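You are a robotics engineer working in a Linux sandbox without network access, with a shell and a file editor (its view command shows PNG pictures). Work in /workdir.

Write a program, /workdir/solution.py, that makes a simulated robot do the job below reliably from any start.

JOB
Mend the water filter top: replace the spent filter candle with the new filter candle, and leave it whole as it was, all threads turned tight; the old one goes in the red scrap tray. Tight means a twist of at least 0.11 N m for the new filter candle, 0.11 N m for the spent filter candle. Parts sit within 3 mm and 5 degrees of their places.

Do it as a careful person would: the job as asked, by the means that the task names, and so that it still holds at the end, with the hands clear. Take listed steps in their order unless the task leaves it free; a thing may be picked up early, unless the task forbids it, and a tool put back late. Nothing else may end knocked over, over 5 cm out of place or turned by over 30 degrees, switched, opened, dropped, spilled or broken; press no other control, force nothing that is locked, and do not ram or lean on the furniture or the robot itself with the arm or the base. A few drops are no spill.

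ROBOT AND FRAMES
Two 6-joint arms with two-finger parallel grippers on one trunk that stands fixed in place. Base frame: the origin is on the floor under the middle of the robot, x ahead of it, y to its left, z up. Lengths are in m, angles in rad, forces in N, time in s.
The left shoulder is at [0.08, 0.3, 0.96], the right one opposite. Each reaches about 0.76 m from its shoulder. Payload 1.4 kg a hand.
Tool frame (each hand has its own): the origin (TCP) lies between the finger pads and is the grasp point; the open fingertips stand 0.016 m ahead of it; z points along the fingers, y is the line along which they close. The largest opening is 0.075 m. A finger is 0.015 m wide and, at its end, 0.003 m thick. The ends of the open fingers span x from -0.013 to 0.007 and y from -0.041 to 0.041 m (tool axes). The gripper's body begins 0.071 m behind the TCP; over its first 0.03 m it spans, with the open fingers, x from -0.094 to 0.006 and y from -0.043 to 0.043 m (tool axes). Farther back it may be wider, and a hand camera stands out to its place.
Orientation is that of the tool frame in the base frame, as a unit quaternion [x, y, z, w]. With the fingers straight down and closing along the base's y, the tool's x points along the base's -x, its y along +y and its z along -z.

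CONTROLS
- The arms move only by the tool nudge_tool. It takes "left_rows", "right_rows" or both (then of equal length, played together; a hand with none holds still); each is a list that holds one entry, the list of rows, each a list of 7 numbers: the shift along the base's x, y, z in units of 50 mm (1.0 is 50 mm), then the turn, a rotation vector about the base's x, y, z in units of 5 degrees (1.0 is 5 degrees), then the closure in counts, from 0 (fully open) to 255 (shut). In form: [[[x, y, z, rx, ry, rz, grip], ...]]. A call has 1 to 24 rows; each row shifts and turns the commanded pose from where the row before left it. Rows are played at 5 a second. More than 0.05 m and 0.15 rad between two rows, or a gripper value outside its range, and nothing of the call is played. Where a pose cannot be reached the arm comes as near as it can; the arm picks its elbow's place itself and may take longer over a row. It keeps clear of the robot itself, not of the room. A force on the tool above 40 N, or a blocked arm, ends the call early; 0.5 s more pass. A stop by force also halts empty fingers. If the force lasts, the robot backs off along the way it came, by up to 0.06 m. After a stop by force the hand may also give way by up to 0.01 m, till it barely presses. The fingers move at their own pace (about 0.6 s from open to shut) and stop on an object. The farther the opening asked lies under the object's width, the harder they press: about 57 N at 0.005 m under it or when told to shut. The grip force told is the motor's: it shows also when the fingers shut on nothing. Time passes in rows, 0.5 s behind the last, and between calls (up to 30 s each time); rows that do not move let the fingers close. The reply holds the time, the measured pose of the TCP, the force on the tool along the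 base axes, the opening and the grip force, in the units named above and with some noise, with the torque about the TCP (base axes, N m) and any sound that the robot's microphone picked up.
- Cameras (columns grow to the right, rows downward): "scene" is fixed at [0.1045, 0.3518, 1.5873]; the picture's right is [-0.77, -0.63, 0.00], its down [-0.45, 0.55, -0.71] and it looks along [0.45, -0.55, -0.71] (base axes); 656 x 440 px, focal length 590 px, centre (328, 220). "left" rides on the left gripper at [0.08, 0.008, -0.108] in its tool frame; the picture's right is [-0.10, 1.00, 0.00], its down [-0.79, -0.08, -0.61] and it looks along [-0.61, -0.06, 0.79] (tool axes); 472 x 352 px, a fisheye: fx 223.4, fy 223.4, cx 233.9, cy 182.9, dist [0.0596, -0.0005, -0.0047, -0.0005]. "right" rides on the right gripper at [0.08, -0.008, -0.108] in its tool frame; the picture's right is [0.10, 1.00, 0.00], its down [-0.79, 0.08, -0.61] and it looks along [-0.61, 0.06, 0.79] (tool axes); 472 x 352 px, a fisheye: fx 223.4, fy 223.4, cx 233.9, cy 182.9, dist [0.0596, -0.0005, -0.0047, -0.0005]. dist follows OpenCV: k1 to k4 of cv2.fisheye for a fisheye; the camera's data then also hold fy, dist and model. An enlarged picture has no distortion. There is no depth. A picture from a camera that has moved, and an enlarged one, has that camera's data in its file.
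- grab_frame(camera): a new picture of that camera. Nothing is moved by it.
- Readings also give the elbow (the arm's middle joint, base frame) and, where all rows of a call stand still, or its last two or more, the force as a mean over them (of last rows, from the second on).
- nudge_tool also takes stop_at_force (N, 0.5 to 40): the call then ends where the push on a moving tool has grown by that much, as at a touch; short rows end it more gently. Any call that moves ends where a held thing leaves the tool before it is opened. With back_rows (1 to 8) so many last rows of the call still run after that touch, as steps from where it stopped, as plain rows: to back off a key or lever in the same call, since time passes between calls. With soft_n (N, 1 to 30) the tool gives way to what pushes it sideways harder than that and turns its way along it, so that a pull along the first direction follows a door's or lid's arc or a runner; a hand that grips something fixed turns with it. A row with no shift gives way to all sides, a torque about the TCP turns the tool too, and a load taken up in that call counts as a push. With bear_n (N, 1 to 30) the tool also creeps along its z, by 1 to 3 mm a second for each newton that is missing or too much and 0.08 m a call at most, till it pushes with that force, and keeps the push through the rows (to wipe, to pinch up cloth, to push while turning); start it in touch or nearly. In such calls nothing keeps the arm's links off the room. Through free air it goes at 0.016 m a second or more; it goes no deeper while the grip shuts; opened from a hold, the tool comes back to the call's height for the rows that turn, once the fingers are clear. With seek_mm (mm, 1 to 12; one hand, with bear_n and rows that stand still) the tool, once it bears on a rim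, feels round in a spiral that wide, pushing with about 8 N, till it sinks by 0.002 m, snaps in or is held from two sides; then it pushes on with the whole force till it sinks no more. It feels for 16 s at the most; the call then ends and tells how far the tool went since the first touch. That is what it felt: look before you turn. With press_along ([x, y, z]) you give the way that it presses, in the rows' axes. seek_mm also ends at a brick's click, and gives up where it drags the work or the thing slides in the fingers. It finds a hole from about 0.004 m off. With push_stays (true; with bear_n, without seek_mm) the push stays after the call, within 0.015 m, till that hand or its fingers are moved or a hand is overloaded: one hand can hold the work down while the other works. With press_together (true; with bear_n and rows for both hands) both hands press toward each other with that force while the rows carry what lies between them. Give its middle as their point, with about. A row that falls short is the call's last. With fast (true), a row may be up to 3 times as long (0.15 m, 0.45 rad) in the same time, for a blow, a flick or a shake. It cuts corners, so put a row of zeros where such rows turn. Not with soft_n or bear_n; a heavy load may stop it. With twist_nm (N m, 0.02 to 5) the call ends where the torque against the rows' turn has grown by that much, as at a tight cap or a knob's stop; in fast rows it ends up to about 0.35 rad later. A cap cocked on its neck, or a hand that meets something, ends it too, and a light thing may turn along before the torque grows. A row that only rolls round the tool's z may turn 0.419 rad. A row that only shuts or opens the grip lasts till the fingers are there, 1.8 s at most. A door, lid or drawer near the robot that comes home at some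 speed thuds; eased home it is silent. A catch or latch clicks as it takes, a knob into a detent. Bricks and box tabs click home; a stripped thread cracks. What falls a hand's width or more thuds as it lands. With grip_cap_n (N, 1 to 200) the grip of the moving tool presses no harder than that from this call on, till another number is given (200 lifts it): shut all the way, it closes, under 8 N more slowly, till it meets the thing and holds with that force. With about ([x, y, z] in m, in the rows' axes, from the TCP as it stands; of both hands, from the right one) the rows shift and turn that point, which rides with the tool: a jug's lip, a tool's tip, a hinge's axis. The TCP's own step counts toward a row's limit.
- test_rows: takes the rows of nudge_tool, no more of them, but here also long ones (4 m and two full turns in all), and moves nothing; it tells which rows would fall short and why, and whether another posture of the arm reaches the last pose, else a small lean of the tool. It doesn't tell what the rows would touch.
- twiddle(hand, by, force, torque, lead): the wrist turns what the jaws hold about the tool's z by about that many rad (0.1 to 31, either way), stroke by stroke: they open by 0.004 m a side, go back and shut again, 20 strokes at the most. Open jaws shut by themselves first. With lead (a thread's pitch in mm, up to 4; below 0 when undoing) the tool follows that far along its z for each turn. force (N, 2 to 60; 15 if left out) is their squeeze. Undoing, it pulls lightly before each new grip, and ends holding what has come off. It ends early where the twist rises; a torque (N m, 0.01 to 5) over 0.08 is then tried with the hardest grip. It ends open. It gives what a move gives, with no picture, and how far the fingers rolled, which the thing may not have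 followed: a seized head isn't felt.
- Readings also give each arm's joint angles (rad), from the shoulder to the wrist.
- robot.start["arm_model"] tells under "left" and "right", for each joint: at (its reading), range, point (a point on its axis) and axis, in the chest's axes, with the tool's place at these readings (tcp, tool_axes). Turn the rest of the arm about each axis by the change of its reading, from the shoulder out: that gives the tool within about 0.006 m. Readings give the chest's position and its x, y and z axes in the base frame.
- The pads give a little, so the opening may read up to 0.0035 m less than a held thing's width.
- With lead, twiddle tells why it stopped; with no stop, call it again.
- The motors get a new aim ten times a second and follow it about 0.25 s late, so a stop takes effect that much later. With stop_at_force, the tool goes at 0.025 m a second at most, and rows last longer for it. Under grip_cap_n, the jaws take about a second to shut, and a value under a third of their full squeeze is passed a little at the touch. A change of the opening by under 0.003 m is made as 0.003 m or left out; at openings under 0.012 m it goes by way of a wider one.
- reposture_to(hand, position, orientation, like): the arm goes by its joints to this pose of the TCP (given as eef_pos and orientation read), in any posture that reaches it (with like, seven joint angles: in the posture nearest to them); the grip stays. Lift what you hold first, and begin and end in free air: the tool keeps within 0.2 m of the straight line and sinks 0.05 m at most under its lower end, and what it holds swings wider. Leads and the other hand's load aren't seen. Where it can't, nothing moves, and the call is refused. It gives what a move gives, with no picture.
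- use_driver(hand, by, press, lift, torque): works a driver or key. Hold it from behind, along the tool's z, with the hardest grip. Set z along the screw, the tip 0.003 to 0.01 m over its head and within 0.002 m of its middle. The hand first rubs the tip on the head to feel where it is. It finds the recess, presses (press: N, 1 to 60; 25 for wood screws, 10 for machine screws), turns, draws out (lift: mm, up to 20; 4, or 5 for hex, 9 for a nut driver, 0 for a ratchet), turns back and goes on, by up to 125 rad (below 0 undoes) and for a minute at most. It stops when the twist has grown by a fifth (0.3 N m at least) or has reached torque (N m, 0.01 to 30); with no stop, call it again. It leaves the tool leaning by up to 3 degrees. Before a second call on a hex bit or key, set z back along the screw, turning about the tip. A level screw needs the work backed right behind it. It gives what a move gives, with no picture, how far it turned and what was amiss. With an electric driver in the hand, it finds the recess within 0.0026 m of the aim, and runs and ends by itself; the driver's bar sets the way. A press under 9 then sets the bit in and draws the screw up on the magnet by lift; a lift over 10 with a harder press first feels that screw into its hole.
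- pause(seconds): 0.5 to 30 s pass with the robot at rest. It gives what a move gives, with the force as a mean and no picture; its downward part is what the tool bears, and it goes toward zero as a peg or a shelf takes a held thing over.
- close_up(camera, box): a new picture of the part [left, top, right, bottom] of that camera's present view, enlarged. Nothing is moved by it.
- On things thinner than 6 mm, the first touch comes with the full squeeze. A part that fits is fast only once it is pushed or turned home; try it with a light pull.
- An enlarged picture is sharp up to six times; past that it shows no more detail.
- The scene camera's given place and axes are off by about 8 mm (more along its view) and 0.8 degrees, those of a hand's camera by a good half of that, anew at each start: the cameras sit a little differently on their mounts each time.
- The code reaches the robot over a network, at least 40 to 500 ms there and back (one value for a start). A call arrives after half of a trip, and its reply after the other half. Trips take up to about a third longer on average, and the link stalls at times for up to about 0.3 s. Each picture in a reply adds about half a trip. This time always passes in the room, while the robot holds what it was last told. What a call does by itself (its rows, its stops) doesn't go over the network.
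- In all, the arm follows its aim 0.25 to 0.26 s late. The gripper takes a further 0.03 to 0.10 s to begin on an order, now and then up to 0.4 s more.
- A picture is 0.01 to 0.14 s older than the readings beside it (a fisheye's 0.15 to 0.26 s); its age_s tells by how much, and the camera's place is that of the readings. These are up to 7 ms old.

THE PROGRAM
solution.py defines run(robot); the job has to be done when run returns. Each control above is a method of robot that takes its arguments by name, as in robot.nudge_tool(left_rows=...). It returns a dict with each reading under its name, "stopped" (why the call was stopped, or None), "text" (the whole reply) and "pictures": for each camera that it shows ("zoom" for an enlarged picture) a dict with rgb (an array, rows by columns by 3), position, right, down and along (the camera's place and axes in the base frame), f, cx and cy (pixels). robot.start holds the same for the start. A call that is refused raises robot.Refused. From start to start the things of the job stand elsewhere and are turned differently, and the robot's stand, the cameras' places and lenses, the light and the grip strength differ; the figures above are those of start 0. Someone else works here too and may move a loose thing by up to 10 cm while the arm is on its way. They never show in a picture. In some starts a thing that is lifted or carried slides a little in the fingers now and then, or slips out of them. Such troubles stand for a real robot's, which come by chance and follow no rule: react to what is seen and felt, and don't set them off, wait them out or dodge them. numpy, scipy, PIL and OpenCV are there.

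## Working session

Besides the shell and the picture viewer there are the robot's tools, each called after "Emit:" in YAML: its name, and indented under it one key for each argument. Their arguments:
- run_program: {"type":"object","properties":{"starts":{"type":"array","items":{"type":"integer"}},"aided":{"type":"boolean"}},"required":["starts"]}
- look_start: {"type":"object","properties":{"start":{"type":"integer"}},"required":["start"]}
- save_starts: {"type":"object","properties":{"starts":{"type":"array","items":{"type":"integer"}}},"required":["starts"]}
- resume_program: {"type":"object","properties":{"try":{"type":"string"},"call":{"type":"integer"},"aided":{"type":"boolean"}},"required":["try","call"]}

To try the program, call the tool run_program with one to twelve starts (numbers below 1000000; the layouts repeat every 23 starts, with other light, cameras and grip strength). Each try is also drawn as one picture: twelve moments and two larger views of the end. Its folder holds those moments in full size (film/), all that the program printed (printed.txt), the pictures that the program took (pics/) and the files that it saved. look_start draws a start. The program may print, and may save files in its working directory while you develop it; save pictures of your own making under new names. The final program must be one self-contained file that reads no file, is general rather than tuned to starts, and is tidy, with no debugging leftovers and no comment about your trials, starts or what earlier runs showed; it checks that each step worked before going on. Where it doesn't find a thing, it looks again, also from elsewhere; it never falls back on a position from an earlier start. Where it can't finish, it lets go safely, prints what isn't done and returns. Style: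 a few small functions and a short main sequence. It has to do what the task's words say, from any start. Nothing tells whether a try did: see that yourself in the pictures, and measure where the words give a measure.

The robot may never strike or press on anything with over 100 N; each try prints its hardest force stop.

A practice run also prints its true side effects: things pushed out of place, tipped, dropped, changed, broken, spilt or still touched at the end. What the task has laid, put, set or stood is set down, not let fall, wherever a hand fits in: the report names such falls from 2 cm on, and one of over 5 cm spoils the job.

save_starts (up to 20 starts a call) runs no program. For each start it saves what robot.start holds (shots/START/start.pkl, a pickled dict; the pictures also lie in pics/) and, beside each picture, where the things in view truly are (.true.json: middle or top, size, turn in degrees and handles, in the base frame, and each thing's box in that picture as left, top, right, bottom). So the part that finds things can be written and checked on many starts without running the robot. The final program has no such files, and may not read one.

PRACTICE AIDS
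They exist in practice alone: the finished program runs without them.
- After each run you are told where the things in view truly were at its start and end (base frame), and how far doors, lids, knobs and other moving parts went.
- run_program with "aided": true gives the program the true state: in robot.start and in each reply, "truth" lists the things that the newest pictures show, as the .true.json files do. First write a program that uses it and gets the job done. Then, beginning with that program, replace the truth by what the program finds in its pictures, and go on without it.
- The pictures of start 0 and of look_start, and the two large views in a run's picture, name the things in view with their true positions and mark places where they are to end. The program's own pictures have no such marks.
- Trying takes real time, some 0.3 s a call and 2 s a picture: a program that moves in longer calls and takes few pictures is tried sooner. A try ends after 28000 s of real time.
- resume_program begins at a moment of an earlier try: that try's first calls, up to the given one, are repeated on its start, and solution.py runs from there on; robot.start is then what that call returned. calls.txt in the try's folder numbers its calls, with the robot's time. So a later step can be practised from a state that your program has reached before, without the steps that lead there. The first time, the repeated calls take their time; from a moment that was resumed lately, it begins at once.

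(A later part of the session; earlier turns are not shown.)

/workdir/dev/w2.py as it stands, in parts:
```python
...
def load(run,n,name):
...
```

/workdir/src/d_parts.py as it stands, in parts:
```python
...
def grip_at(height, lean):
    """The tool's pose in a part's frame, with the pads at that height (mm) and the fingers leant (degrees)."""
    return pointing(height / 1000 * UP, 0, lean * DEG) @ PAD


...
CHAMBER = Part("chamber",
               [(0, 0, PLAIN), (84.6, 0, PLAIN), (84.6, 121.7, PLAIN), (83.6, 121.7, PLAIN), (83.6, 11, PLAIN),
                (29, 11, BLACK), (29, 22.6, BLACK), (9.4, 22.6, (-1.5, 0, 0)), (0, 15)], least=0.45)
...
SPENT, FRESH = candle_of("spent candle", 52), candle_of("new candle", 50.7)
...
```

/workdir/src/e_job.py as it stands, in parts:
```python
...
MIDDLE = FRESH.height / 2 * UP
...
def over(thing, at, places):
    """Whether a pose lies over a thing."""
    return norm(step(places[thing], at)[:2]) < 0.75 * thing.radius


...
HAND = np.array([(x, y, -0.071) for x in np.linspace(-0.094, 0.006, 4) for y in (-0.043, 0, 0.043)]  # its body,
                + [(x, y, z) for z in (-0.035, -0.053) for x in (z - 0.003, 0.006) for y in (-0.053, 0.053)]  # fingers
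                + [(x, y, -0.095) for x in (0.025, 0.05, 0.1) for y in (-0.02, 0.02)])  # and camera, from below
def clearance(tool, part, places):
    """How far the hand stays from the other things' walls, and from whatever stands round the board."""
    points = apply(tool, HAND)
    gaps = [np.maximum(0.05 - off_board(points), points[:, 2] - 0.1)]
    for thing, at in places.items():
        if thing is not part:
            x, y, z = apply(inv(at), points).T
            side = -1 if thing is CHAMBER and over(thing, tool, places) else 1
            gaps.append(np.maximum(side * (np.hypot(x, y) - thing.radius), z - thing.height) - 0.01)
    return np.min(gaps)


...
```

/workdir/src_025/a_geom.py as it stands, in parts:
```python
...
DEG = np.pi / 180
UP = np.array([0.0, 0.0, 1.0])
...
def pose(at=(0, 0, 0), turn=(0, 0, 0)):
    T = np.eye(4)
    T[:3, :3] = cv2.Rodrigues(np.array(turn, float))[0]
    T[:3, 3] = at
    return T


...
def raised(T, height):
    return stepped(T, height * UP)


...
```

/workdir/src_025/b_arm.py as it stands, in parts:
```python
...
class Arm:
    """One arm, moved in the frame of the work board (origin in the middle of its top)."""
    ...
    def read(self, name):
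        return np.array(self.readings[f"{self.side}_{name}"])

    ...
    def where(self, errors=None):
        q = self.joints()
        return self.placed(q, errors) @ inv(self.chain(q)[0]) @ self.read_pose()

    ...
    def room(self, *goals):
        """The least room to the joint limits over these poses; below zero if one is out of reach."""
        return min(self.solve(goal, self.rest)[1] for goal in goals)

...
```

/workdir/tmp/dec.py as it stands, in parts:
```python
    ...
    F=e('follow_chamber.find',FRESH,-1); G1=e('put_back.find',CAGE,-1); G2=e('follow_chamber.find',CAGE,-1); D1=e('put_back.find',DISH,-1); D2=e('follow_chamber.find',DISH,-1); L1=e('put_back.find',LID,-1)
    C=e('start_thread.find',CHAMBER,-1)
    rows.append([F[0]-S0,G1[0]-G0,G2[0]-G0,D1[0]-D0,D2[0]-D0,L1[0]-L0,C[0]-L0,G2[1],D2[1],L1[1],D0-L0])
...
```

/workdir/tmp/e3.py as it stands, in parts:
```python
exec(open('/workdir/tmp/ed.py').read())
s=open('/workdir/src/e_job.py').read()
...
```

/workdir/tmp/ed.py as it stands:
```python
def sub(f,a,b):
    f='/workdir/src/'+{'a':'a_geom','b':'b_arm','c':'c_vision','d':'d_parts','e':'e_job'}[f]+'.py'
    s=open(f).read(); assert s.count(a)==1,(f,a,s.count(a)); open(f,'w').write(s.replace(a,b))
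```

Emit:
run_program:
  starts: [0,1,2,3,4,5,6,7,8,9,10,11]
  aided: true

```text
start 0: the program ran to its end; ended at 498 s after 268 calls; force stops 0; side effects: fl chamber was pushed out of place; fl old was dropped, not set down; picture: runs/027_start0/film.png
truly, at the start (base frame, m): chamber lid middle [0.547, -0.31, 0.889], turned -90.0 degrees; new filter candle middle [0.505, 0.145, 0.774], turned 13.0 degrees; red scrap tray top [0.532, -0.123, 0.751], turned 66.0 degrees; filter chamber middle [0.547, -0.31, 0.808], turned -90.0 degrees; scrap tray middle [0.532, -0.123, 0.762], turned -24.0 degrees; filter work board middle [0.547, -0.11, 0.748], turned -90.0 degrees
truly, at the end (base frame, m): candle cage middle [0.405, -0.307, 0.794], turned -90.0 degrees; strainer dish middle [0.422, -0.453, 0.757], turned -111.0 degrees; carbon cartridge middle [0.422, -0.454, 0.766], turned -111.0 degrees; chamber lid middle [0.405, -0.655, 0.76], turned -134.0 degrees; new filter candle middle [0.505, 0.145, 0.774], turned 13.0 degrees; spent filter candle middle [0.629, -0.259, 0.791], turned -47.0 degrees; red scrap tray top [0.532, -0.118, 0.751], turned 68.0 degrees; filter chamber middle [0.586, -0.277, 0.808], turned -90.0 degrees; scrap tray middle [0.532, -0.118, 0.762], turned -22.0 degrees; filter work board middle [0.547, -0.11, 0.748], turned -90.0 degrees
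inject spent candle (0.03, 0.015) 0.14
injected slip
the fingers missed the spent candle
the fingers missed the spent candle
the spent candle lies out of reach
Stopped: the spent candle lies out of reach. Not done: put it in the scrap tray; set up the left arm; fit the new candle; screw it tight; put back the cage; put back the dish; put back the lid
calls 269 pictures 37 time 498.3 real 1038

start 1: the program ran to its end; ended at 438 s after 238 calls; force stops 0; side effects: none; picture: runs/027_start1/film.png
truly, at the start (base frame, m): chamber lid middle [0.497, -0.21, 0.889], turned -90.0 degrees; new filter candle middle [0.478, 0.26, 0.774], turned 141.0 degrees; red scrap tray top [0.516, 0.066, 0.751], turned 14.0 degrees; filter chamber middle [0.497, -0.21, 0.808], turned -90.0 degrees; scrap tray middle [0.516, 0.066, 0.762], turned -76.0 degrees; filter work board middle [0.497, -0.01, 0.748], turned -90.0 degrees
truly, at the end (base frame, m): chamber lid middle [0.365, -0.56, 0.76], turned -143.0 degrees; new filter candle middle [0.478, 0.26, 0.774], turned 141.0 degrees; spent filter candle middle [0.521, 0.08, 0.785], turned -111.0 degrees; red scrap tray top [0.518, 0.068, 0.751], turned 14.0 degrees; scrap tray middle [0.518, 0.068, 0.762], turned -76.0 degrees; filter work board middle [0.497, -0.01, 0.748], turned -90.0 degrees; filter chamber middle [0.492, -0.202, 0.808], turned -91.0 degrees; leaflet middle [0.778, -0.01, 0.868], turned -90.0 degrees; washing basket middle [0.57, 0.605, 0.78], turned 0.0 degrees; green school t-shirt middle [0.573, 0.611, 0.769], its own corners (two of the hem, then the upper outer ends) [[0.586, 0.578, 0.745], [0.59, 0.604, 0.74], [0.658, 0.669, 0.74], [0.471, 0.584, 0.74]], the middle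 of its top edge [0.555, 0.655, 0.741], 22% lying open
inject spent candle (-0.01, 0.03) 0.15
injected slip
calls 239 pictures 30 time 437.9 real 807
recovered

start 2: the program ran to its end; ended at 607 s after 268 calls; force stops 2, the hardest at 40 N; side effects: fl old was dropped, not set down; picture: runs/027_start2/film.png
truly, at the start (base frame, m): chamber lid middle [0.497, -0.21, 0.889], turned -90.0 degrees; new filter candle middle [0.46, 0.299, 0.774], turned 96.0 degrees; red scrap tray top [0.426, 0.114, 0.751], turned 137.0 degrees; filter chamber middle [0.497, -0.21, 0.808], turned -90.0 degrees; scrap tray middle [0.426, 0.114, 0.762], turned 47.0 degrees; filter work board middle [0.497, -0.01, 0.748], turned -90.0 degrees
truly, at the end (base frame, m): candle cage middle [0.36, -0.212, 0.794], turned -86.0 degrees; strainer dish middle [0.385, -0.36, 0.757], turned -113.0 degrees; carbon cartridge middle [0.385, -0.36, 0.766], turned -113.0 degrees; chamber lid middle [0.357, -0.562, 0.76], turned -143.0 degrees; new filter candle middle [0.46, 0.299, 0.774], turned 96.0 degrees; spent filter candle middle [0.509, -0.137, 0.791], turned -98.0 degrees; red scrap tray top [0.426, 0.114, 0.751], turned 137.0 degrees; filter chamber middle [0.508, -0.186, 0.808], turned -84.0 degrees; scrap tray middle [0.426, 0.114, 0.762], turned 47.0 degrees; filter work board middle [0.497, -0.01, 0.748], turned -90.0 degrees
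inject spent candle (-0.01, 0.05) 0.15
injected slip
the fingers missed the spent candle
stopped in row 1 (right hand): the force on the tool passed its limit at 40 N (the readings are from after the stop); the commanded pose is now the measured one
stopped in row 1 (right hand): the force on the tool passed its limit at 40 N (the readings are from after the stop); the commanded pose is now the measured one
Stopped: stopped in row 1 (right hand): the force on the tool passed its limit at 40 N (the readings are from after the stop); the commanded pose is now the measured one. Not done: put it in the scrap tray; set up the left arm; fit the new candle; screw it tight; put back the cage; put back the dish; put back the lid
calls 269 pictures 38 time 607.1 real 1197

start 3: the program ran to its end; ended at 513 s after 273 calls; force stops 0; side effects: fl old was dropped, not set down; picture: runs/027_start3/film.png
truly, at the start (base frame, m): chamber lid middle [0.547, -0.36, 0.889], turned -90.0 degrees; new filter candle middle [0.507, 0.055, 0.774], turned -102.0 degrees; red scrap tray top [0.502, -0.084, 0.751], turned -89.0 degrees; filter chamber middle [0.547, -0.36, 0.808], turned -90.0 degrees; scrap tray middle [0.502, -0.084, 0.762], turned -179.0 degrees; filter work board middle [0.547, -0.16, 0.748], turned -90.0 degrees; washing basket middle [0.62, 0.455, 0.78], turned 0.0 degrees; green school t-shirt middle [0.623, 0.461, 0.769], its own corners (two of the hem, then the upper outer ends) [[0.636, 0.428, 0.745], [0.64, 0.454, 0.74], [0.708, 0.519, 0.74], [0.521, 0.434, 0.74]], the middle of its top edge [0.605, 0.505, 0.741], 22% lying open
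truly, at the end (base frame, m): candle cage middle [0.403, -0.355, 0.794], turned -91.0 degrees; strainer dish middle [0.421, -0.503, 0.757], turned -112.0 degrees; carbon cartridge middle [0.421, -0.503, 0.766], turned -112.0 degrees; chamber lid middle [0.402, -0.704, 0.76], turned -133.0 degrees; new filter candle middle [0.507, 0.056, 0.774], turned -101.0 degrees; spent filter candle middle [0.509, -0.131, 0.781], turned 81.0 degrees; red scrap tray top [0.497, -0.033, 0.751], turned -80.0 degrees; filter chamber middle [0.54, -0.357, 0.808], turned -93.0 degrees; filter work board middle [0.547, -0.16, 0.748], turned -90.0 degrees; scrap tray middle [0.497, -0.033, 0.762], turned -170.0 degrees; washing basket middle [0.62, 0.455, 0.78], turned 0.0 degrees; green school t-shirt middle [0.623, 0.461, 0.769], its own corners (two of the hem, then the upper outer ends) [[0.636, 0.428, 0.745], [0.64, 0.454, 0.74], [0.708, 0.519, 0.74], [0.521, 0.434, 0.74]], the middle of its top edge [0.605, 0.505, 0.741], 22% lying open
inject spent candle (-0.02, 0.08) 0.15
injected slip
the spent candle is not in the tray
the fingers missed the spent candle
the fingers missed the spent candle
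Stopped: the fingers missed the spent candle. Not done: put it in the scrap tray; set up the left arm; fit the new candle; screw it tight; put back the cage; put back the dish; put back the lid
calls 274 pictures 41 time 513.2 real 1064

start 4: the program ran to its end; ended at 359 s after 215 calls; force stops 0; side effects: none; picture: runs/027_start4/film.png
truly, at the start (base frame, m): chamber lid middle [0.547, -0.36, 0.889], turned -90.0 degrees; new filter candle middle [0.525, 0.168, 0.774], turned -118.0 degrees; red scrap tray top [0.547, -0.108, 0.751], turned 97.0 degrees; filter chamber middle [0.547, -0.36, 0.808], turned -90.0 degrees; filter work board middle [0.547, -0.16, 0.748], turned -90.0 degrees; scrap tray middle [0.547, -0.108, 0.762], turned 7.0 degrees; washing basket middle [0.62, 0.455, 0.78], turned 0.0 degrees; green school t-shirt middle [0.623, 0.461, 0.769], its own corners (two of the hem, then the upper outer ends) [[0.636, 0.428, 0.745], [0.64, 0.454, 0.74], [0.708, 0.519, 0.74], [0.521, 0.434, 0.74]], the middle of its top edge [0.605, 0.505, 0.741], 22% lying open
truly, at the end (base frame, m): candle cage middle [0.408, -0.355, 0.794], turned -92.0 degrees; strainer dish middle [0.422, -0.502, 0.757], turned -111.0 degrees; chamber lid middle [0.403, -0.702, 0.76], turned -131.0 degrees; new filter candle middle [0.525, 0.168, 0.774], turned -118.0 degrees; spent filter candle middle [0.548, -0.105, 0.785], turned 29.0 degrees; red scrap tray top [0.547, -0.108, 0.751], turned 97.0 degrees; scrap tray middle [0.547, -0.108, 0.762], turned 7.0 degrees; filter work board middle [0.547, -0.16, 0.748], turned -90.0 degrees; filter chamber middle [0.548, -0.359, 0.808], turned -90.0 degrees; leaflet middle [0.828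, -0.16, 0.868], turned -90.0 degrees; green school t-shirt middle [0.623, 0.461, 0.769], its own corners (two of the hem, then the upper outer ends) [[0.636, 0.428, 0.745], [0.64, 0.454, 0.74], [0.708, 0.519, 0.74], [0.521, 0.434, 0.74]], the middle of its top edge [0.605, 0.505, 0.741], 22% lying open; washing basket middle [0.62, 0.455, 0.78], turned 0.0 degrees
inject spent candle (-0.03, 0.13) 0.15
injected slip
calls 216 pictures 31 time 359.0 real 708
recovered

start 5: the program ran to its end; ended at 378 s after 239 calls; force stops 0; side effects: none; picture: runs/027_start5/film.png
truly, at the start (base frame, m): chamber lid middle [0.497, -0.31, 0.889], turned -90.0 degrees; new filter candle middle [0.484, 0.198, 0.774], turned -46.0 degrees; red scrap tray top [0.41, 0.018, 0.751], turned 10.0 degrees; filter chamber middle [0.497, -0.31, 0.808], turned -90.0 degrees; scrap tray middle [0.41, 0.018, 0.762], turned -80.0 degrees; filter work board middle [0.497, -0.11, 0.748], turned -90.0 degrees; washing basket middle [0.57, 0.505, 0.78], turned 0.0 degrees; green school t-shirt middle [0.573, 0.511, 0.769], its own corners (two of the hem, then the upper outer ends) [[0.586, 0.478, 0.745], [0.59, 0.504, 0.74], [0.658, 0.569, 0.74], [0.471, 0.484, 0.74]], the middle of its top edge [0.555, 0.555, 0.741], 22% lying open
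truly, at the end (base frame, m): candle cage middle [0.353, -0.307, 0.794], turned -90.0 degrees; strainer dish middle [0.372, -0.453, 0.757], turned -115.0 degrees; carbon cartridge middle [0.372, -0.453, 0.766], turned -115.0 degrees; chamber lid middle [0.348, -0.652, 0.76], turned -139.0 degrees; new filter candle middle [0.484, 0.198, 0.774], turned -46.0 degrees; spent filter candle middle [0.41, 0.022, 0.785], turned 30.0 degrees; red scrap tray top [0.41, 0.018, 0.751], turned 9.0 degrees; scrap tray middle [0.41, 0.018, 0.762], turned -81.0 degrees; filter work board middle [0.497, -0.11, 0.748], turned -90.0 degrees; filter chamber middle [0.495, -0.308, 0.808], turned -89.0 degrees; green school t-shirt middle [0.573, 0.511, 0.769], its own corners (two of the hem, then the upper outer ends) [[0.586, 0.478, 0.745], [0.59, 0.504, 0.74], [0.658, 0.569, 0.74], [0.471, 0.484, 0.74]], the middle of its top edge [0.555, 0.555, 0.741], 22% lying open; washing basket middle [0.57, 0.505, 0.78], turned 0.0 degrees; leaflet middle [0.778, -0.11, 0.868], turned -90.0 degrees
inject spent candle (0.008, -0.004) 0.09
injected slip
calls 240 pictures 33 time 377.9 real 713
recovered

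start 6: the program ran to its end; ended at 676 s after 347 calls; force stops 0; side effects: none; picture: runs/027_start6/film.png
truly, at the start (base frame, m): chamber lid middle [0.547, -0.36, 0.889], turned -90.0 degrees; new filter candle middle [0.498, 0.117, 0.774], turned -151.0 degrees; red scrap tray top [0.596, -0.148, 0.751], turned -74.0 degrees; filter chamber middle [0.547, -0.36, 0.808], turned -90.0 degrees; filter work board middle [0.547, -0.16, 0.748], turned -90.0 degrees; scrap tray middle [0.596, -0.148, 0.762], turned -164.0 degrees; washing basket middle [0.62, 0.455, 0.78], turned 0.0 degrees; green school t-shirt middle [0.623, 0.461, 0.769], its own corners (two of the hem, then the upper outer ends) [[0.636, 0.428, 0.745], [0.64, 0.454, 0.74], [0.708, 0.519, 0.74], [0.521, 0.434, 0.74]], the middle of its top edge [0.605, 0.505, 0.741], 22% lying open
truly, at the end (base frame, m): candle cage middle [0.406, -0.356, 0.794], turned -92.0 degrees; strainer dish middle [0.425, -0.504, 0.757], turned -112.0 degrees; carbon cartridge middle [0.425, -0.504, 0.766], turned -112.0 degrees; chamber lid middle [0.403, -0.701, 0.76], turned -129.0 degrees; new filter candle middle [0.542, -0.359, 0.8], turned 110.0 degrees; spent filter candle middle [0.607, -0.142, 0.785], turned -63.0 degrees; red scrap tray top [0.596, -0.148, 0.751], turned -74.0 degrees; filter chamber middle [0.542, -0.359, 0.808], turned -90.0 degrees; scrap tray middle [0.596, -0.148, 0.762], turned -164.0 degrees; filter work board middle [0.547, -0.16, 0.748], turned -90.0 degrees; leaflet middle [0.829, -0.154, 0.868], turned -90.0 degrees; washing basket middle [0.62, 0.455, 0.78], turned 0.0 degrees; green school t-shirt middle [0.623, 0.461, 0.769], its own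 corners (two of the hem, then the upper outer ends) [[0.636, 0.428, 0.745], [0.64, 0.454, 0.74], [0.708, 0.519, 0.74], [0.521, 0.434, 0.74]], the middle of its top edge [0.605, 0.505, 0.741], 22% lying open
inject new candle (-0.035, -0.01) 0.13
injected slip
the new candle has to be gripped anew
calls 348 pictures 54 time 675.9 real 1280
recovered

start 7: the program ran to its end; ended at 697 s after 344 calls; force stops 3, the hardest at 41 N; side effects: none; picture: runs/027_start7/film.png
truly, at the start (base frame, m): chamber lid middle [0.397, -0.26, 0.889], turned -90.0 degrees; new filter candle middle [0.408, 0.266, 0.774], turned -18.0 degrees; red scrap tray top [0.431, -0.011, 0.751], turned -139.0 degrees; filter chamber middle [0.397, -0.26, 0.808], turned -90.0 degrees; washing basket middle [0.47, 0.555, 0.78], turned 0.0 degrees; green school t-shirt middle [0.473, 0.561, 0.769], its own corners (two of the hem, then the upper outer ends) [[0.486, 0.528, 0.745], [0.49, 0.554, 0.74], [0.558, 0.619, 0.74], [0.371, 0.534, 0.74]], the middle of its top edge [0.455, 0.605, 0.741], 22% lying open; filter work board middle [0.397, -0.06, 0.748], turned -90.0 degrees; scrap tray middle [0.431, -0.011, 0.762], turned 131.0 degrees
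truly, at the end (base frame, m): candle cage middle [0.313, -0.152, 0.794], turned -65.0 degrees; strainer dish middle [0.358, -0.441, 0.757], turned -125.0 degrees; carbon cartridge middle [0.358, -0.441, 0.766], turned -125.0 degrees; chamber lid middle [0.258, -0.609, 0.76], turned -159.0 degrees; new filter candle middle [0.352, -0.239, 0.791], turned -50.0 degrees; spent filter candle middle [0.434, -0.008, 0.785], turned -60.0 degrees; red scrap tray top [0.431, -0.011, 0.751], turned -139.0 degrees; filter chamber middle [0.395, -0.258, 0.808], turned -90.0 degrees; filter work board middle [0.397, -0.06, 0.748], turned -90.0 degrees; scrap tray middle [0.431, -0.011, 0.762], turned 131.0 degrees; washing basket middle [0.47, 0.555, 0.78], turned 0.0 degrees; green school t-shirt middle [0.473, 0.561, 0.769], its own corners (two of the hem, then the upper outer ends) [[0.486, 0.528, 0.745], [0.49, 0.554, 0.74], [0.558, 0.619, 0.74], [0.371, 0.534, 0.74]], the middle of its top edge [0.455, 0.605, 0.741], 22% lying open
inject new candle (-0.03, 0.02) 0.15
injected slip
stopped in row 1 (right hand): the force on the tool passed its limit at 40 N (the readings are from after the stop); the commanded pose is now the measured one
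stopped in row 2 (right hand): the force on the tool passed its limit at 41 N (the readings are from after the stop); the commanded pose is now the measured one
stopped in row 2 (right hand): the force on the tool passed its limit at 40 N (the readings are from after the stop); the commanded pose is now the measured one
Stopped: stopped in row 2 (right hand): the force on the tool passed its limit at 40 N (the readings are from after the stop); the commanded pose is now the measured one. Not done: fit the new candle; screw it tight; put back the cage; put back the dish; put back the lid
calls 345 pictures 55 time 696.7 real 1305

start 8: the program ran to its end; ended at 713 s after 384 calls; force stops 0; side effects: none; picture: runs/027_start8/film.png
truly, at the start (base frame, m): chamber lid middle [0.497, -0.36, 0.889], turned -90.0 degrees; new filter candle middle [0.502, 0.064, 0.774], turned 17.0 degrees; red scrap tray top [0.493, -0.172, 0.751], turned -68.0 degrees; filter chamber middle [0.497, -0.36, 0.808], turned -90.0 degrees; green school t-shirt middle [0.573, 0.461, 0.769], its own corners (two of the hem, then the upper outer ends) [[0.586, 0.428, 0.745], [0.59, 0.454, 0.74], [0.658, 0.519, 0.74], [0.471, 0.434, 0.74]], the middle of its top edge [0.555, 0.505, 0.741], 22% lying open; washing basket middle [0.57, 0.455, 0.78], turned 0.0 degrees; scrap tray middle [0.493, -0.172, 0.762], turned -158.0 degrees; filter work board middle [0.497, -0.16, 0.748], turned -90.0 degrees
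truly, at the end (base frame, m): candle cage middle [0.354, -0.357, 0.794], turned -94.0 degrees; strainer dish middle [0.372, -0.503, 0.757], turned -115.0 degrees; carbon cartridge middle [0.371, -0.504, 0.766], turned -116.0 degrees; chamber lid middle [0.347, -0.704, 0.76], turned -137.0 degrees; new filter candle middle [0.514, -0.367, 0.8], turned -121.0 degrees; spent filter candle middle [0.499, -0.167, 0.785], turned -65.0 degrees; red scrap tray top [0.493, -0.172, 0.751], turned -68.0 degrees; filter chamber middle [0.514, -0.367, 0.808], turned -94.0 degrees; scrap tray middle [0.493, -0.172, 0.762], turned -158.0 degrees; filter work board middle [0.497, -0.16, 0.748], turned -90.0 degrees; leaflet middle [0.778, -0.16, 0.868], turned -90.0 degrees
inject new candle (-0.02, 0.05) 0.15
injected slip
the right hand is held back
calls 385 pictures 59 time 712.9 real 1384
recovered

start 9: the program ran to its end; ended at 683 s after 386 calls; force stops 0; side effects: none; picture: runs/027_start9/film.png
truly, at the start (base frame, m): chamber lid middle [0.547, -0.31, 0.889], turned -90.0 degrees; new filter candle middle [0.545, 0.16, 0.774], turned 94.0 degrees; red scrap tray top [0.477, 0.004, 0.751], turned -131.0 degrees; filter chamber middle [0.547, -0.31, 0.808], turned -90.0 degrees; scrap tray middle [0.477, 0.004, 0.762], turned 139.0 degrees; filter work board middle [0.547, -0.11, 0.748], turned -90.0 degrees
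truly, at the end (base frame, m): candle cage middle [0.403, -0.304, 0.794], turned -90.0 degrees; strainer dish middle [0.42, -0.452, 0.757], turned -113.0 degrees; carbon cartridge middle [0.42, -0.453, 0.766], turned -112.0 degrees; chamber lid middle [0.4, -0.65, 0.76], turned -140.0 degrees; new filter candle middle [0.545, -0.309, 0.8], turned -159.0 degrees; spent filter candle middle [0.477, 0.006, 0.785], turned -45.0 degrees; filter chamber middle [0.545, -0.309, 0.808], turned -89.0 degrees; filter work board middle [0.547, -0.11, 0.748], turned -90.0 degrees; scrap tray middle [0.477, 0.004, 0.762], turned 139.0 degrees; leaflet middle [0.83, -0.094, 0.868], turned -90.0 degrees
inject new candle (-0.05, 0.07) 0.15
injected slip
calls 387 pictures 60 time 682.7 real 1287
recovered

start 10: the program ran to its end; ended at 681 s after 332 calls; force stops 0; side effects: none; picture: runs/027_start10/film.png
truly, at the start (base frame, m): chamber lid middle [0.497, -0.26, 0.889], turned -90.0 degrees; new filter candle middle [0.497, 0.183, 0.774], turned 13.0 degrees; red scrap tray top [0.421, 0.029, 0.751], turned 159.0 degrees; scrap tray middle [0.421, 0.029, 0.762], turned 69.0 degrees
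truly, at the end (base frame, m): candle cage middle [0.36, -0.26, 0.794], turned -93.0 degrees; strainer dish middle [0.376, -0.406, 0.757], turned -114.0 degrees; carbon cartridge middle [0.376, -0.407, 0.766], turned -114.0 degrees; chamber lid middle [0.356, -0.605, 0.76], turned -144.0 degrees; new filter candle middle [0.633, -0.114, 0.774], turned -52.0 degrees; spent filter candle middle [0.425, 0.032, 0.785], turned -57.0 degrees; red scrap tray top [0.421, 0.03, 0.751], turned 159.0 degrees; filter chamber middle [0.498, -0.259, 0.808], turned -90.0 degrees; scrap tray middle [0.421, 0.03, 0.762], turned 69.0 degrees; filter work board middle [0.497, -0.06, 0.748], turned -90.0 degrees; washing basket middle [0.57, 0.555, 0.78], turned 0.0 degrees
inject new candle (-0.02, 0.11) 0.16
injected slip
stopped in row 8 (right hand): the held thing left the tool; the commanded pose is now the measured one
the new candle lies out of reach
the new candle lies out of reach
Stopped: the new candle lies out of reach. Not done: fit the new candle; screw it tight; put back the cage; put back the dish; put back the lid
calls 333 pictures 54 time 681.2 real 1299

start 11: the program ran to its end; ended at 721 s after 368 calls; force stops 0; side effects: none; picture: runs/027_start11/film.png
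truly, at the start (base frame, m): chamber lid middle [0.447, -0.31, 0.889], turned -90.0 degrees; new filter candle middle [0.429, 0.233, 0.774], turned 8.0 degrees; red scrap tray top [0.417, 0.002, 0.751], turned -36.0 degrees; filter chamber middle [0.447, -0.31, 0.808], turned -90.0 degrees; green school t-shirt middle [0.523, 0.511, 0.769], its own corners (two of the hem, then the upper outer ends) [[0.536, 0.478, 0.745], [0.54, 0.504, 0.74], [0.608, 0.569, 0.74], [0.421, 0.484, 0.74]], the middle of its top edge [0.505, 0.555, 0.741], 22% lying open; washing basket middle [0.52, 0.505, 0.78], turned 0.0 degrees; filter work board middle [0.447, -0.11, 0.748], turned -90.0 degrees; scrap tray middle [0.417, 0.002, 0.762], turned -126.0 degrees
truly, at the end (base frame, m): candle cage middle [0.324, -0.238, 0.794], turned -75.0 degrees; strainer dish middle [0.321, -0.455, 0.757], turned -119.0 degrees; carbon cartridge middle [0.321, -0.455, 0.766], turned -119.0 degrees; chamber lid middle [0.3, -0.654, 0.76], turned -144.0 degrees; new filter candle middle [0.468, -0.31, 0.8], turned -117.0 degrees; spent filter candle middle [0.42, 0.004, 0.785], turned -49.0 degrees; filter chamber middle [0.468, -0.31, 0.808], turned -96.0 degrees; filter work board middle [0.447, -0.11, 0.748], turned -90.0 degrees; leaflet middle [0.728, -0.11, 0.868], turned -90.0 degrees; scrap tray middle [0.417, 0.002, 0.762], turned -126.0 degrees; washing basket middle [0.52, 0.505, 0.78], turned 0.0 degrees; green school t-shirt middle [0.523, 0.511, 0.769], its own corners (two of the hem, then the upper outer ends) [[0.536, 0.478, 0.745], [0.54, 0.504, 0.74], [0.608, 0.569, 0.74], [0.421, 0.484, 0.74]], the middle of its top edge [0.505, 0.555, 0.741], 22% lying open
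inject new candle (0.018, -0.02) 0.12
injected slip
the right hand is held back
the new candle has not stayed where it was put
calls 369 pictures 60 time 720.6 real 1343
recovered
```

```bash
cd /workdir; for s in 0 2 3 7 10; do echo "=== $s"; awk '/INJECT/{p=1} p' runs/027_start$s/dev.txt | grep -v "BACK left" | grep -v "reconcile\|find_loose\|SEE chamber" | sed 's/scrap\.//; s/start_thread\.//; s/  */ /g' | cut -c1-210 | head -17; done
```

```text
=== 0
181 277 scrap INJECT spent candle [ 30.2 -185.8 137.3]
182 278 scrap !! None ['heard: thud']
183 280 scrap FELL T[ 43. -168. 45.] y-94 t17
185 282 back_off.let_go MOVE short [ 2.3 -0.7 -1.4] [-0.1 4.4 0.3] room -0.08 at [ 24.6 -184.6 242.7] miss [-0.4 -0.8 -3. ] e [-0.1 -1.3 3.4 -1.8 -0.1 -0.3] F [ 1.9 -0.6 -0.6] Tz 0.04 g0.0
185 282 BACK right injected slip
203 340 pick_loose.pick.travel MOVE short [ 0.2 -0.5 1. ] [-0.5 4.1 0.2] room -0.07 at [ 34.7 -172.6 125.9] miss [-2.3 -0.7 0.2] e [ 0. -0.4 0.7 0.2 0.2 -0.3] F [0. 0.8 0.7] Tz 0.0 g65.3
205 341 pick_loose.pick SEE spent c 0.66 [ 49.4 -171.3 47.5] tilt [5.5 8.5] T[ 43. -168. 45.] y-94 t17 T[ 4. -201. 61.] y-87 t0
212 350 pick_loose.pick.close_on MOVE short [-4.4 -5. -8.7] [-1.8 5.4 -0.5] room -0.06 at [ 52. -164.4 81.7] miss [-6.8 -5.2 -9.2] e [-0. 1. -0.1 1.2 1.5 0. ] F [-4.5 -3.2 14.2] Tz 0.07 g64.6
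215 356 back_off.let_go MOVE short [ 0.4 0.5 -11.7] [-0. 3.1 0. ] room -0.04 at [ 40.1 -169.4 122.4] miss [ -1.1 0.4 -12.1] e [ 0. 1. 0.7 -0.7 -0.2 0. ] F [-3.7 -1. -1. ] Tz 0.03 g13.1
215 356 BACK right the fingers missed the spent candle
239 423 pick_loose.pick SEE spent c 0.65 [ 66.8 -135.7 44.8] tilt [ 3.5 17.8] T[ 65. -133. 44.] y-105 t20 
246 431 pick_loose.pick.close_on MOVE short [-10. 4. -21.6] [ 1.4 3.3 -3. ] room -0.05 at [ 76.3 -135.6 87.5] miss [-10. 3.1 -21.6] e [-0.1 2.1 0.2 1. -1.5 0.4] F [-6.9 0.1 17.2] Tz -0.35 g64.6
249 437 BACK right the fingers missed the spent candle
266 488 BACK right the spent candle lies out of reach
=== 2
170 340 scrap INJECT spent candle [ -9. -147.9 149.2]
171 341 scrap !! None ['heard: thud']
172 343 scrap FELL T[ -9. -148. 45.] y-87 t7
174 346 BACK right injected slip
194 409 pick_loose.pick SEE spent c 0.79 [ -11.5 -144.4 45.4] tilt [-4.2 5.9] T[ -9. -148. 45.] y-87 t7 T[ 1. -200. 61.] y-90 t0
201 420 pick_loose.pick.close_on MOVE short [ -9.8 2.9 -16.3] [0.4 3.4 0.3] room 0.55 at [ -3.1 -146.1 83.3] miss [ -9.8 2.9 -16.3] e [ 0.2 2.5 -0.3 1.1 -0.9 -0. ] F [-3.6 -5.3 22.7] Tz -0.71 g65.3
204 426 BACK right the fingers missed the spent candle
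225 496 pick_loose.pick SEE spent c 0.71 [ 6.7 -146.2 51.6] tilt [ 8.7 15.8] T[ 10. -149. 44.] y-83 t21 T[ 6. -200. 61.] y-86 t0
232 507 pick_loose.pick.close_on MOVE short [ -5.3 7.6 -28.6] [ 1.6 2.7 -0. ] room 0.11 at [ 13.4 -151.5 101.3] miss [ -5.3 7.6 -28.6] e [ 0.4 3.9 0.6 -2.3 -1.8 0.7] F [ 2.1 -14.3 36.2] Tz 1.23 g64.4
233 509 pick_loose.pick.close_on !! stopped in row 1 (right hand): the force on the tool passed its limit at 40 N (the readings are from after the stop); the commanded pose is now the measured one []
235 512 BACK right stopped in row 1 (right hand): the force on the tool passed its limit at 40 N (the readings are from after the stop); the commanded pose is now the measured one
254 582 pick_loose.pick.travel MOVE short [-0.3 0.5 3.6] [-0.7 -0.8 -0. ] room 0.24 at [ 17.7 -152.9 120.2] miss [-0.3 0.5 3.6] e [ 0.3 -1.1 0.9 -0.6 0.7 0.4] F [2.1 0.6 0.2] Tz -0.02 g65.3
256 584 pick_loose.pick SEE spent c 0.81 [ 7.6 -139.6 43.9] tilt [ 7.2 14.9] T[ 11. -144. 44.] y-83 t21 
263 595 pick_loose.pick.close_on MOVE short [-12.8 4.2 -23.3] [0.1 3.9 0.5] room 0.20 at [ 23.1 -139.9 88.1] miss [-12.8 4.2 -23.3] e [ 0.6 2.8 0.5 0.6 -0.6 0.1] F [-1.1 -8.7 27.4] Tz -0.49 g65.3
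264 597 pick_loose.pick.close_on !! stopped in row 1 (right hand): the force on the tool passed its limit at 40 N (the readings are from after the stop); the commanded pose is now the measured one []
266 600 BACK right stopped in row 1 (right hand): the force on the tool passed its limit at 40 N (the readings are from after the stop); the commanded pose is now the measured one
=== 3
177 272 scrap INJECT spent candle [ -20.2 -117.9 151.1]
178 273 scrap !! None ['heard: thud']
179 275 scrap FELL T[-29. 32. 36.] y74 t137
181 278 BACK right injected slip
197 323 find SEE scrap t 0.51 [-34.1 84. 17.5] tilt [-1.7 -1.3] T[-48. 111. 15.] y-172 t0 
197 323 find SEE scrap t 0.86 [-52.1 115.4 7.1] tilt [-2.3 0.9] T[-48. 111. 15.] y-172 t0 
197 323 BACK right the spent candle is not in the tray
229 420 pick_loose.pick SEE spent c 0.39 [-28.9 42.4 35.1] tilt az-115 el3 T[-29. 32. 36.] y74 t137 
232 422 pick_loose.pick SEE spent c 0.43 [-31.7 37.1 35.2] tilt az-105 el0 T[-29. 32. 36.] y74 t137 
235 425 pick_loose.pick SEE spent c 0.46 [-34.4 32.4 39.6] tilt az-98 el-3 T[-29. 32. 36.] y74 t137 
242 433 pick_loose.pick.close_on MOVE short [ 3.8 4.7 -6.6] [ 3.4 0.2 -0.9] room 0.23 at [-39.3 8.3 51. ] miss [ 3.8 4.7 -6.6] e [-0.7 1.3 -0.3 -1.5 -3.3 -0. ] F [ 2. -2. 20.2] Tz -0.04 g64.8
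245 439 BACK right the fingers missed the spent candle
264 499 pick_loose.pick.travel MOVE short [ 2.4 -0.4 2.1] [ 0.3 -0.1 0. ] room 0.29 at [-57.9 65.3 118. ] miss [ 2.4 -0.4 2.1] e [-0.2 0.3 -1.1 0.5 -0.2 -0.1] F [-1.2 -0.5 -0.1] Tz 0.01 g65.2
266 500 pick_loose.pick SEE spent c 0.45 [-32.8 44.8 37.8] tilt [ 3. 15.3] T[-27. 49. 36.] y81 t149 
271 507 BACK right the fingers missed the spent candle
=== 7
257 470 start_thread INJECT new candle [ -30.8 -178. 149.4]
258 472 start_thread !! None ['heard: thud']
259 474 start_thread FELL T[ -43. -176. 44.] y-46 t22
261 477 BACK right injected slip
282 536 pick_loose.pick SEE new can 0.62 [ -49.5 -172.6 47.9] tilt [-18.3 2.6] T[ -43. -176. 44.] y-46 t22 T[ -2. -198. 61.] y-90 t0
289 547 pick_loose.pick.close_on MOVE short [-11.8 9.7 -15.5] [ 3.6 4.5 -1.2] room 0.59 at [ -44.1 -182.7 83.4] miss [-11.8 9.7 -15.5] e [-0.2 3.8 0.4 -0.1 -4.2 -0.1] F [ 0.9 0.6 32.1] Tz 0.05 g63.2
290 548 pick_loose.pick.close_on !! stopped in row 1 (right hand): the force on the tool passed its limit at 40 N (the readings are from after the stop); the commanded pose is now the measured one []
292 551 BACK right stopped in row 1 (right hand): the force on the tool passed its limit at 40 N (the readings are from after the stop); the commanded pose is now the measured one
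311 613 pick_loose.pick.travel MOVE short [-1.5 -0.2 6.1] [-0.2 0.2 -0.5] room 0.36 at [ -32. -182.5 116. ] miss [-1.5 -0.2 6.1] e [-0.1 -0.7 -0.2 1.2 0. 0.4] F [ 1.1 -0.8 0.9] Tz 0.05 g63.5
313 614 pick_loose.pick SEE new can 0.66 [ -51. -174.8 46. ] tilt [-19.6 5.3] T[ -45. -179. 44.] y-50 t22 T[ -2. -198. 61.] y-90 t0
317 621 pick_loose.pick.close_on !! stopped in row 2 (right hand): the force on the tool passed its limit at 41 N (the readings are from after the stop); the commanded pose is now the measured one []
317 621 BACK right stopped in row 2 (right hand): the force on the tool passed its limit at 41 N (the readings are from after the stop); the commanded pose is now the measured one
336 683 pick_loose.pick.travel MOVE short [-1.6 -1.9 2.8] [-0.1 0.1 -0.7] room 0.34 at [ -32.2 -179.1 121.9] miss [-1.7 -1.9 2.8] e [-0.4 -0.6 0.4 0.4 0. 0.3] F [ 0.2 -1. 0.3] Tz 0.01 g63.5
338 685 pick_loose.pick SEE new can 0.64 [ -51.2 -175.2 46. ] tilt [-19.8 5.4] T[ -45. -179. 44.] y-50 t22 T[ -2. -198. 61.] y-90 t0
342 692 pick_loose.pick.close_on !! stopped in row 2 (right hand): the force on the tool passed its limit at 40 N (the readings are from after the stop); the commanded pose is now the measured one []
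342 692 BACK right stopped in row 2 (right hand): the force on the tool passed its limit at 40 N (the readings are from after the stop); the commanded pose is now the measured one
343 695 withdraw.travel MOVE short [ 3.6 0.9 12.6] [ 0. -0.9 0.2] room 0.09 at [ -82.9 -244.3 263.1] miss [ 3.6 0.9 12.6] e [ 0.3 0.3 -3.3 2.1 0. 0.1] F [2.6 0. 2.1] Tz -0.02 g63.5
=== 10
259 477 start_thread INJECT new candle [-19.8 -90.6 158.1]
260 478 start_thread !! None ['heard: thud']
261 480 start_thread FELL T[ 85. -19. 27.] y144 t95
263 483 BACK right injected slip
285 546 pick_loose.pick SEE new can 0.74 [ 81.6 -16. 30.8] tilt az-127 el-3 T[ 86. -20. 27.] y144 t95 
292 557 pick_loose.pick.close_on MOVE short [-1.9 -2. -3.9] [-1.4 2.3 -0.9] room -0.04 at [ 71. -24.3 40.9] miss [-3. -2.7 -4. ] e [-0. -0.2 1.1 0. -0.1 -0.2] F [ 1.7 0.7 -0.7] Tz 0.01 g63.6
293 559 pick_loose.pick GRIP at [ 72.2 -23.9 43.4] miss [-4.2 -3.1 -6.5] e [-0. 2. -2.8 2.5 -0. 0.2] F [3.7 2.7 0.3] Tz -0.04 g51.1 off [ 4.9 0. -4. ]
294 562 carry_to !! stopped in row 8 (right hand): the held thing left the tool; the commanded pose is now the measured one []
296 565 BACK right stopped in row 8 (right hand): the held thing left the tool; the commanded pose is now the measured one
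313 619 BACK right the new candle lies out of reach
330 675 BACK right the new candle lies out of reach
```

```bash
cd /workdir; python3 - <<'E'
exec(open('/workdir/tmp/ed.py').read())
sub('e','''            side = -1 if thing is CHAMBER and over(thing, tool, places) else 1
            gaps.append(np.maximum(side * (np.hypot(x, y) - thing.radius), z - thing.height) - 0.01)
''','''            side = np.where((HAND[:, 2] > -0.06) & (thing is CHAMBER and over(thing, tool, places)), -1, 1)
            gaps.append(np.maximum(side * (np.hypot(x, y) - thing.radius), z - thing.height) - 0.01)
''')
sub('e','''"""How far the hand stays from the other things' walls, and from whatever stands round the board."""''','''"""How far the hand stays from other things and the board's surroundings; the fingers may enter the chamber."""''')
E
cat > tmp/gr4.py <<'E'
exec(open('/workdir/dev/lib.py').read())
exec(open('/workdir/src/e_job.py').read())
class R: start=pickle.load(open('/workdir/shots/0/start.pkl','rb'))
arm=Arm(R,'right',dict(R.start)); ch=np.array([0,-.2,0]); places={CHAMBER:pose(ch)}
for b in (.497,-.06,.747),(.547,-.11,.747):
  arm.errors=np.r_[np.zeros(6),-np.array(b)]
  for tilt,r in (22,.049),(7,.054):
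    for az in range(0,360,45):
        a=az*DEG; at=pose(ch+[r*np.cos(a),r*np.sin(a),.0445],a*UP)@pose(turn=(0,tilt*DEG,0))@pose(-MIDDLE); o=[]
        for spin in range(0,360,15):
            for lean in range(-60,61,5):
              for h in (48,54):
                tool=at@pose(turn=spin*DEG*UP)@grip_at(h,lean)
                if tool[2,2]<-.9:
                    c=clearance(tool,SPENT,places)
                    if c>-.03: o.append((c,spin,lean,h,tool))
        o.sort(key=lambda x:-x[0])
        for c,spin,lean,h,tool in o:
            rm=arm.room(tool,raised(tool,.045))
            if rm>-.02: print(b[0],tilt,az,'clear %.0f'%(c*1000+10),spin,lean,h,'room %.2f'%rm,'best any %.0f'%(o[0][0]*1000+10)); break
        else: print(b[0],tilt,az,'none')
E
python3 tmp/gr4.py
```

```text
0.497 22 0 clear -4 0 45 48 room 0.82 best any 6
0.497 22 45 clear -4 0 45 48 room 0.74 best any 6
0.497 22 90 clear 6 180 -30 54 room 0.37 best any 6
0.497 22 135 clear 6 180 -30 54 room 0.28 best any 6
0.497 22 180 clear 6 180 -30 54 room 0.21 best any 6
0.497 22 225 clear 6 180 -30 54 room 0.25 best any 6
0.497 22 270 clear 6 180 -30 54 room 0.38 best any 6
0.497 22 315 clear -4 0 45 48 room 0.69 best any 6
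0.497 7 0 clear -4 0 30 54 room 0.79 best any 6
0.497 7 45 clear -4 0 30 54 room 0.71 best any 6
0.497 7 90 clear 6 180 -15 54 room 0.37 best any 6
0.497 7 135 clear 6 180 -15 54 room 0.27 best any 6
0.497 7 180 clear 6 180 -15 54 room 0.20 best any 6
0.497 7 225 clear 6 180 -15 54 room 0.25 best any 6
0.497 7 270 clear 6 180 -15 54 room 0.38 best any 6
0.497 7 315 clear -3 165 -20 54 room 0.07 best any 6
0.547 22 0 clear -4 0 45 48 room 0.56 best any 6
0.547 22 45 clear -4 0 45 48 room 0.54 best any 6
0.547 22 90 clear 6 180 -30 54 room 0.21 best any 6
0.547 22 135 clear 6 180 -30 54 room 0.04 best any 6
0.547 22 180 clear 6 180 -30 54 room -0.02 best any 6
0.547 22 225 clear 6 180 -30 54 room 0.04 best any 6
0.547 22 270 clear 6 180 -30 54 room 0.22 best any 6
0.547 22 315 clear -4 0 45 48 room 0.55 best any 6
0.547 7 0 clear -4 0 30 54 room 0.51 best any 6
0.547 7 45 clear -3 195 -20 54 room -0.01 best any 6
0.547 7 90 clear 6 180 -15 54 room 0.21 best any 6
0.547 7 135 clear 6 180 -15 54 room 0.03 best any 6
0.547 7 180 clear 6 180 -15 54 room -0.02 best any 6
0.547 7 225 clear 6 180 -15 54 room 0.04 best any 6
0.547 7 270 clear 6 180 -15 54 room 0.22 best any 6
0.547 7 315 clear -4 0 30 54 room 0.51 best any 6
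```

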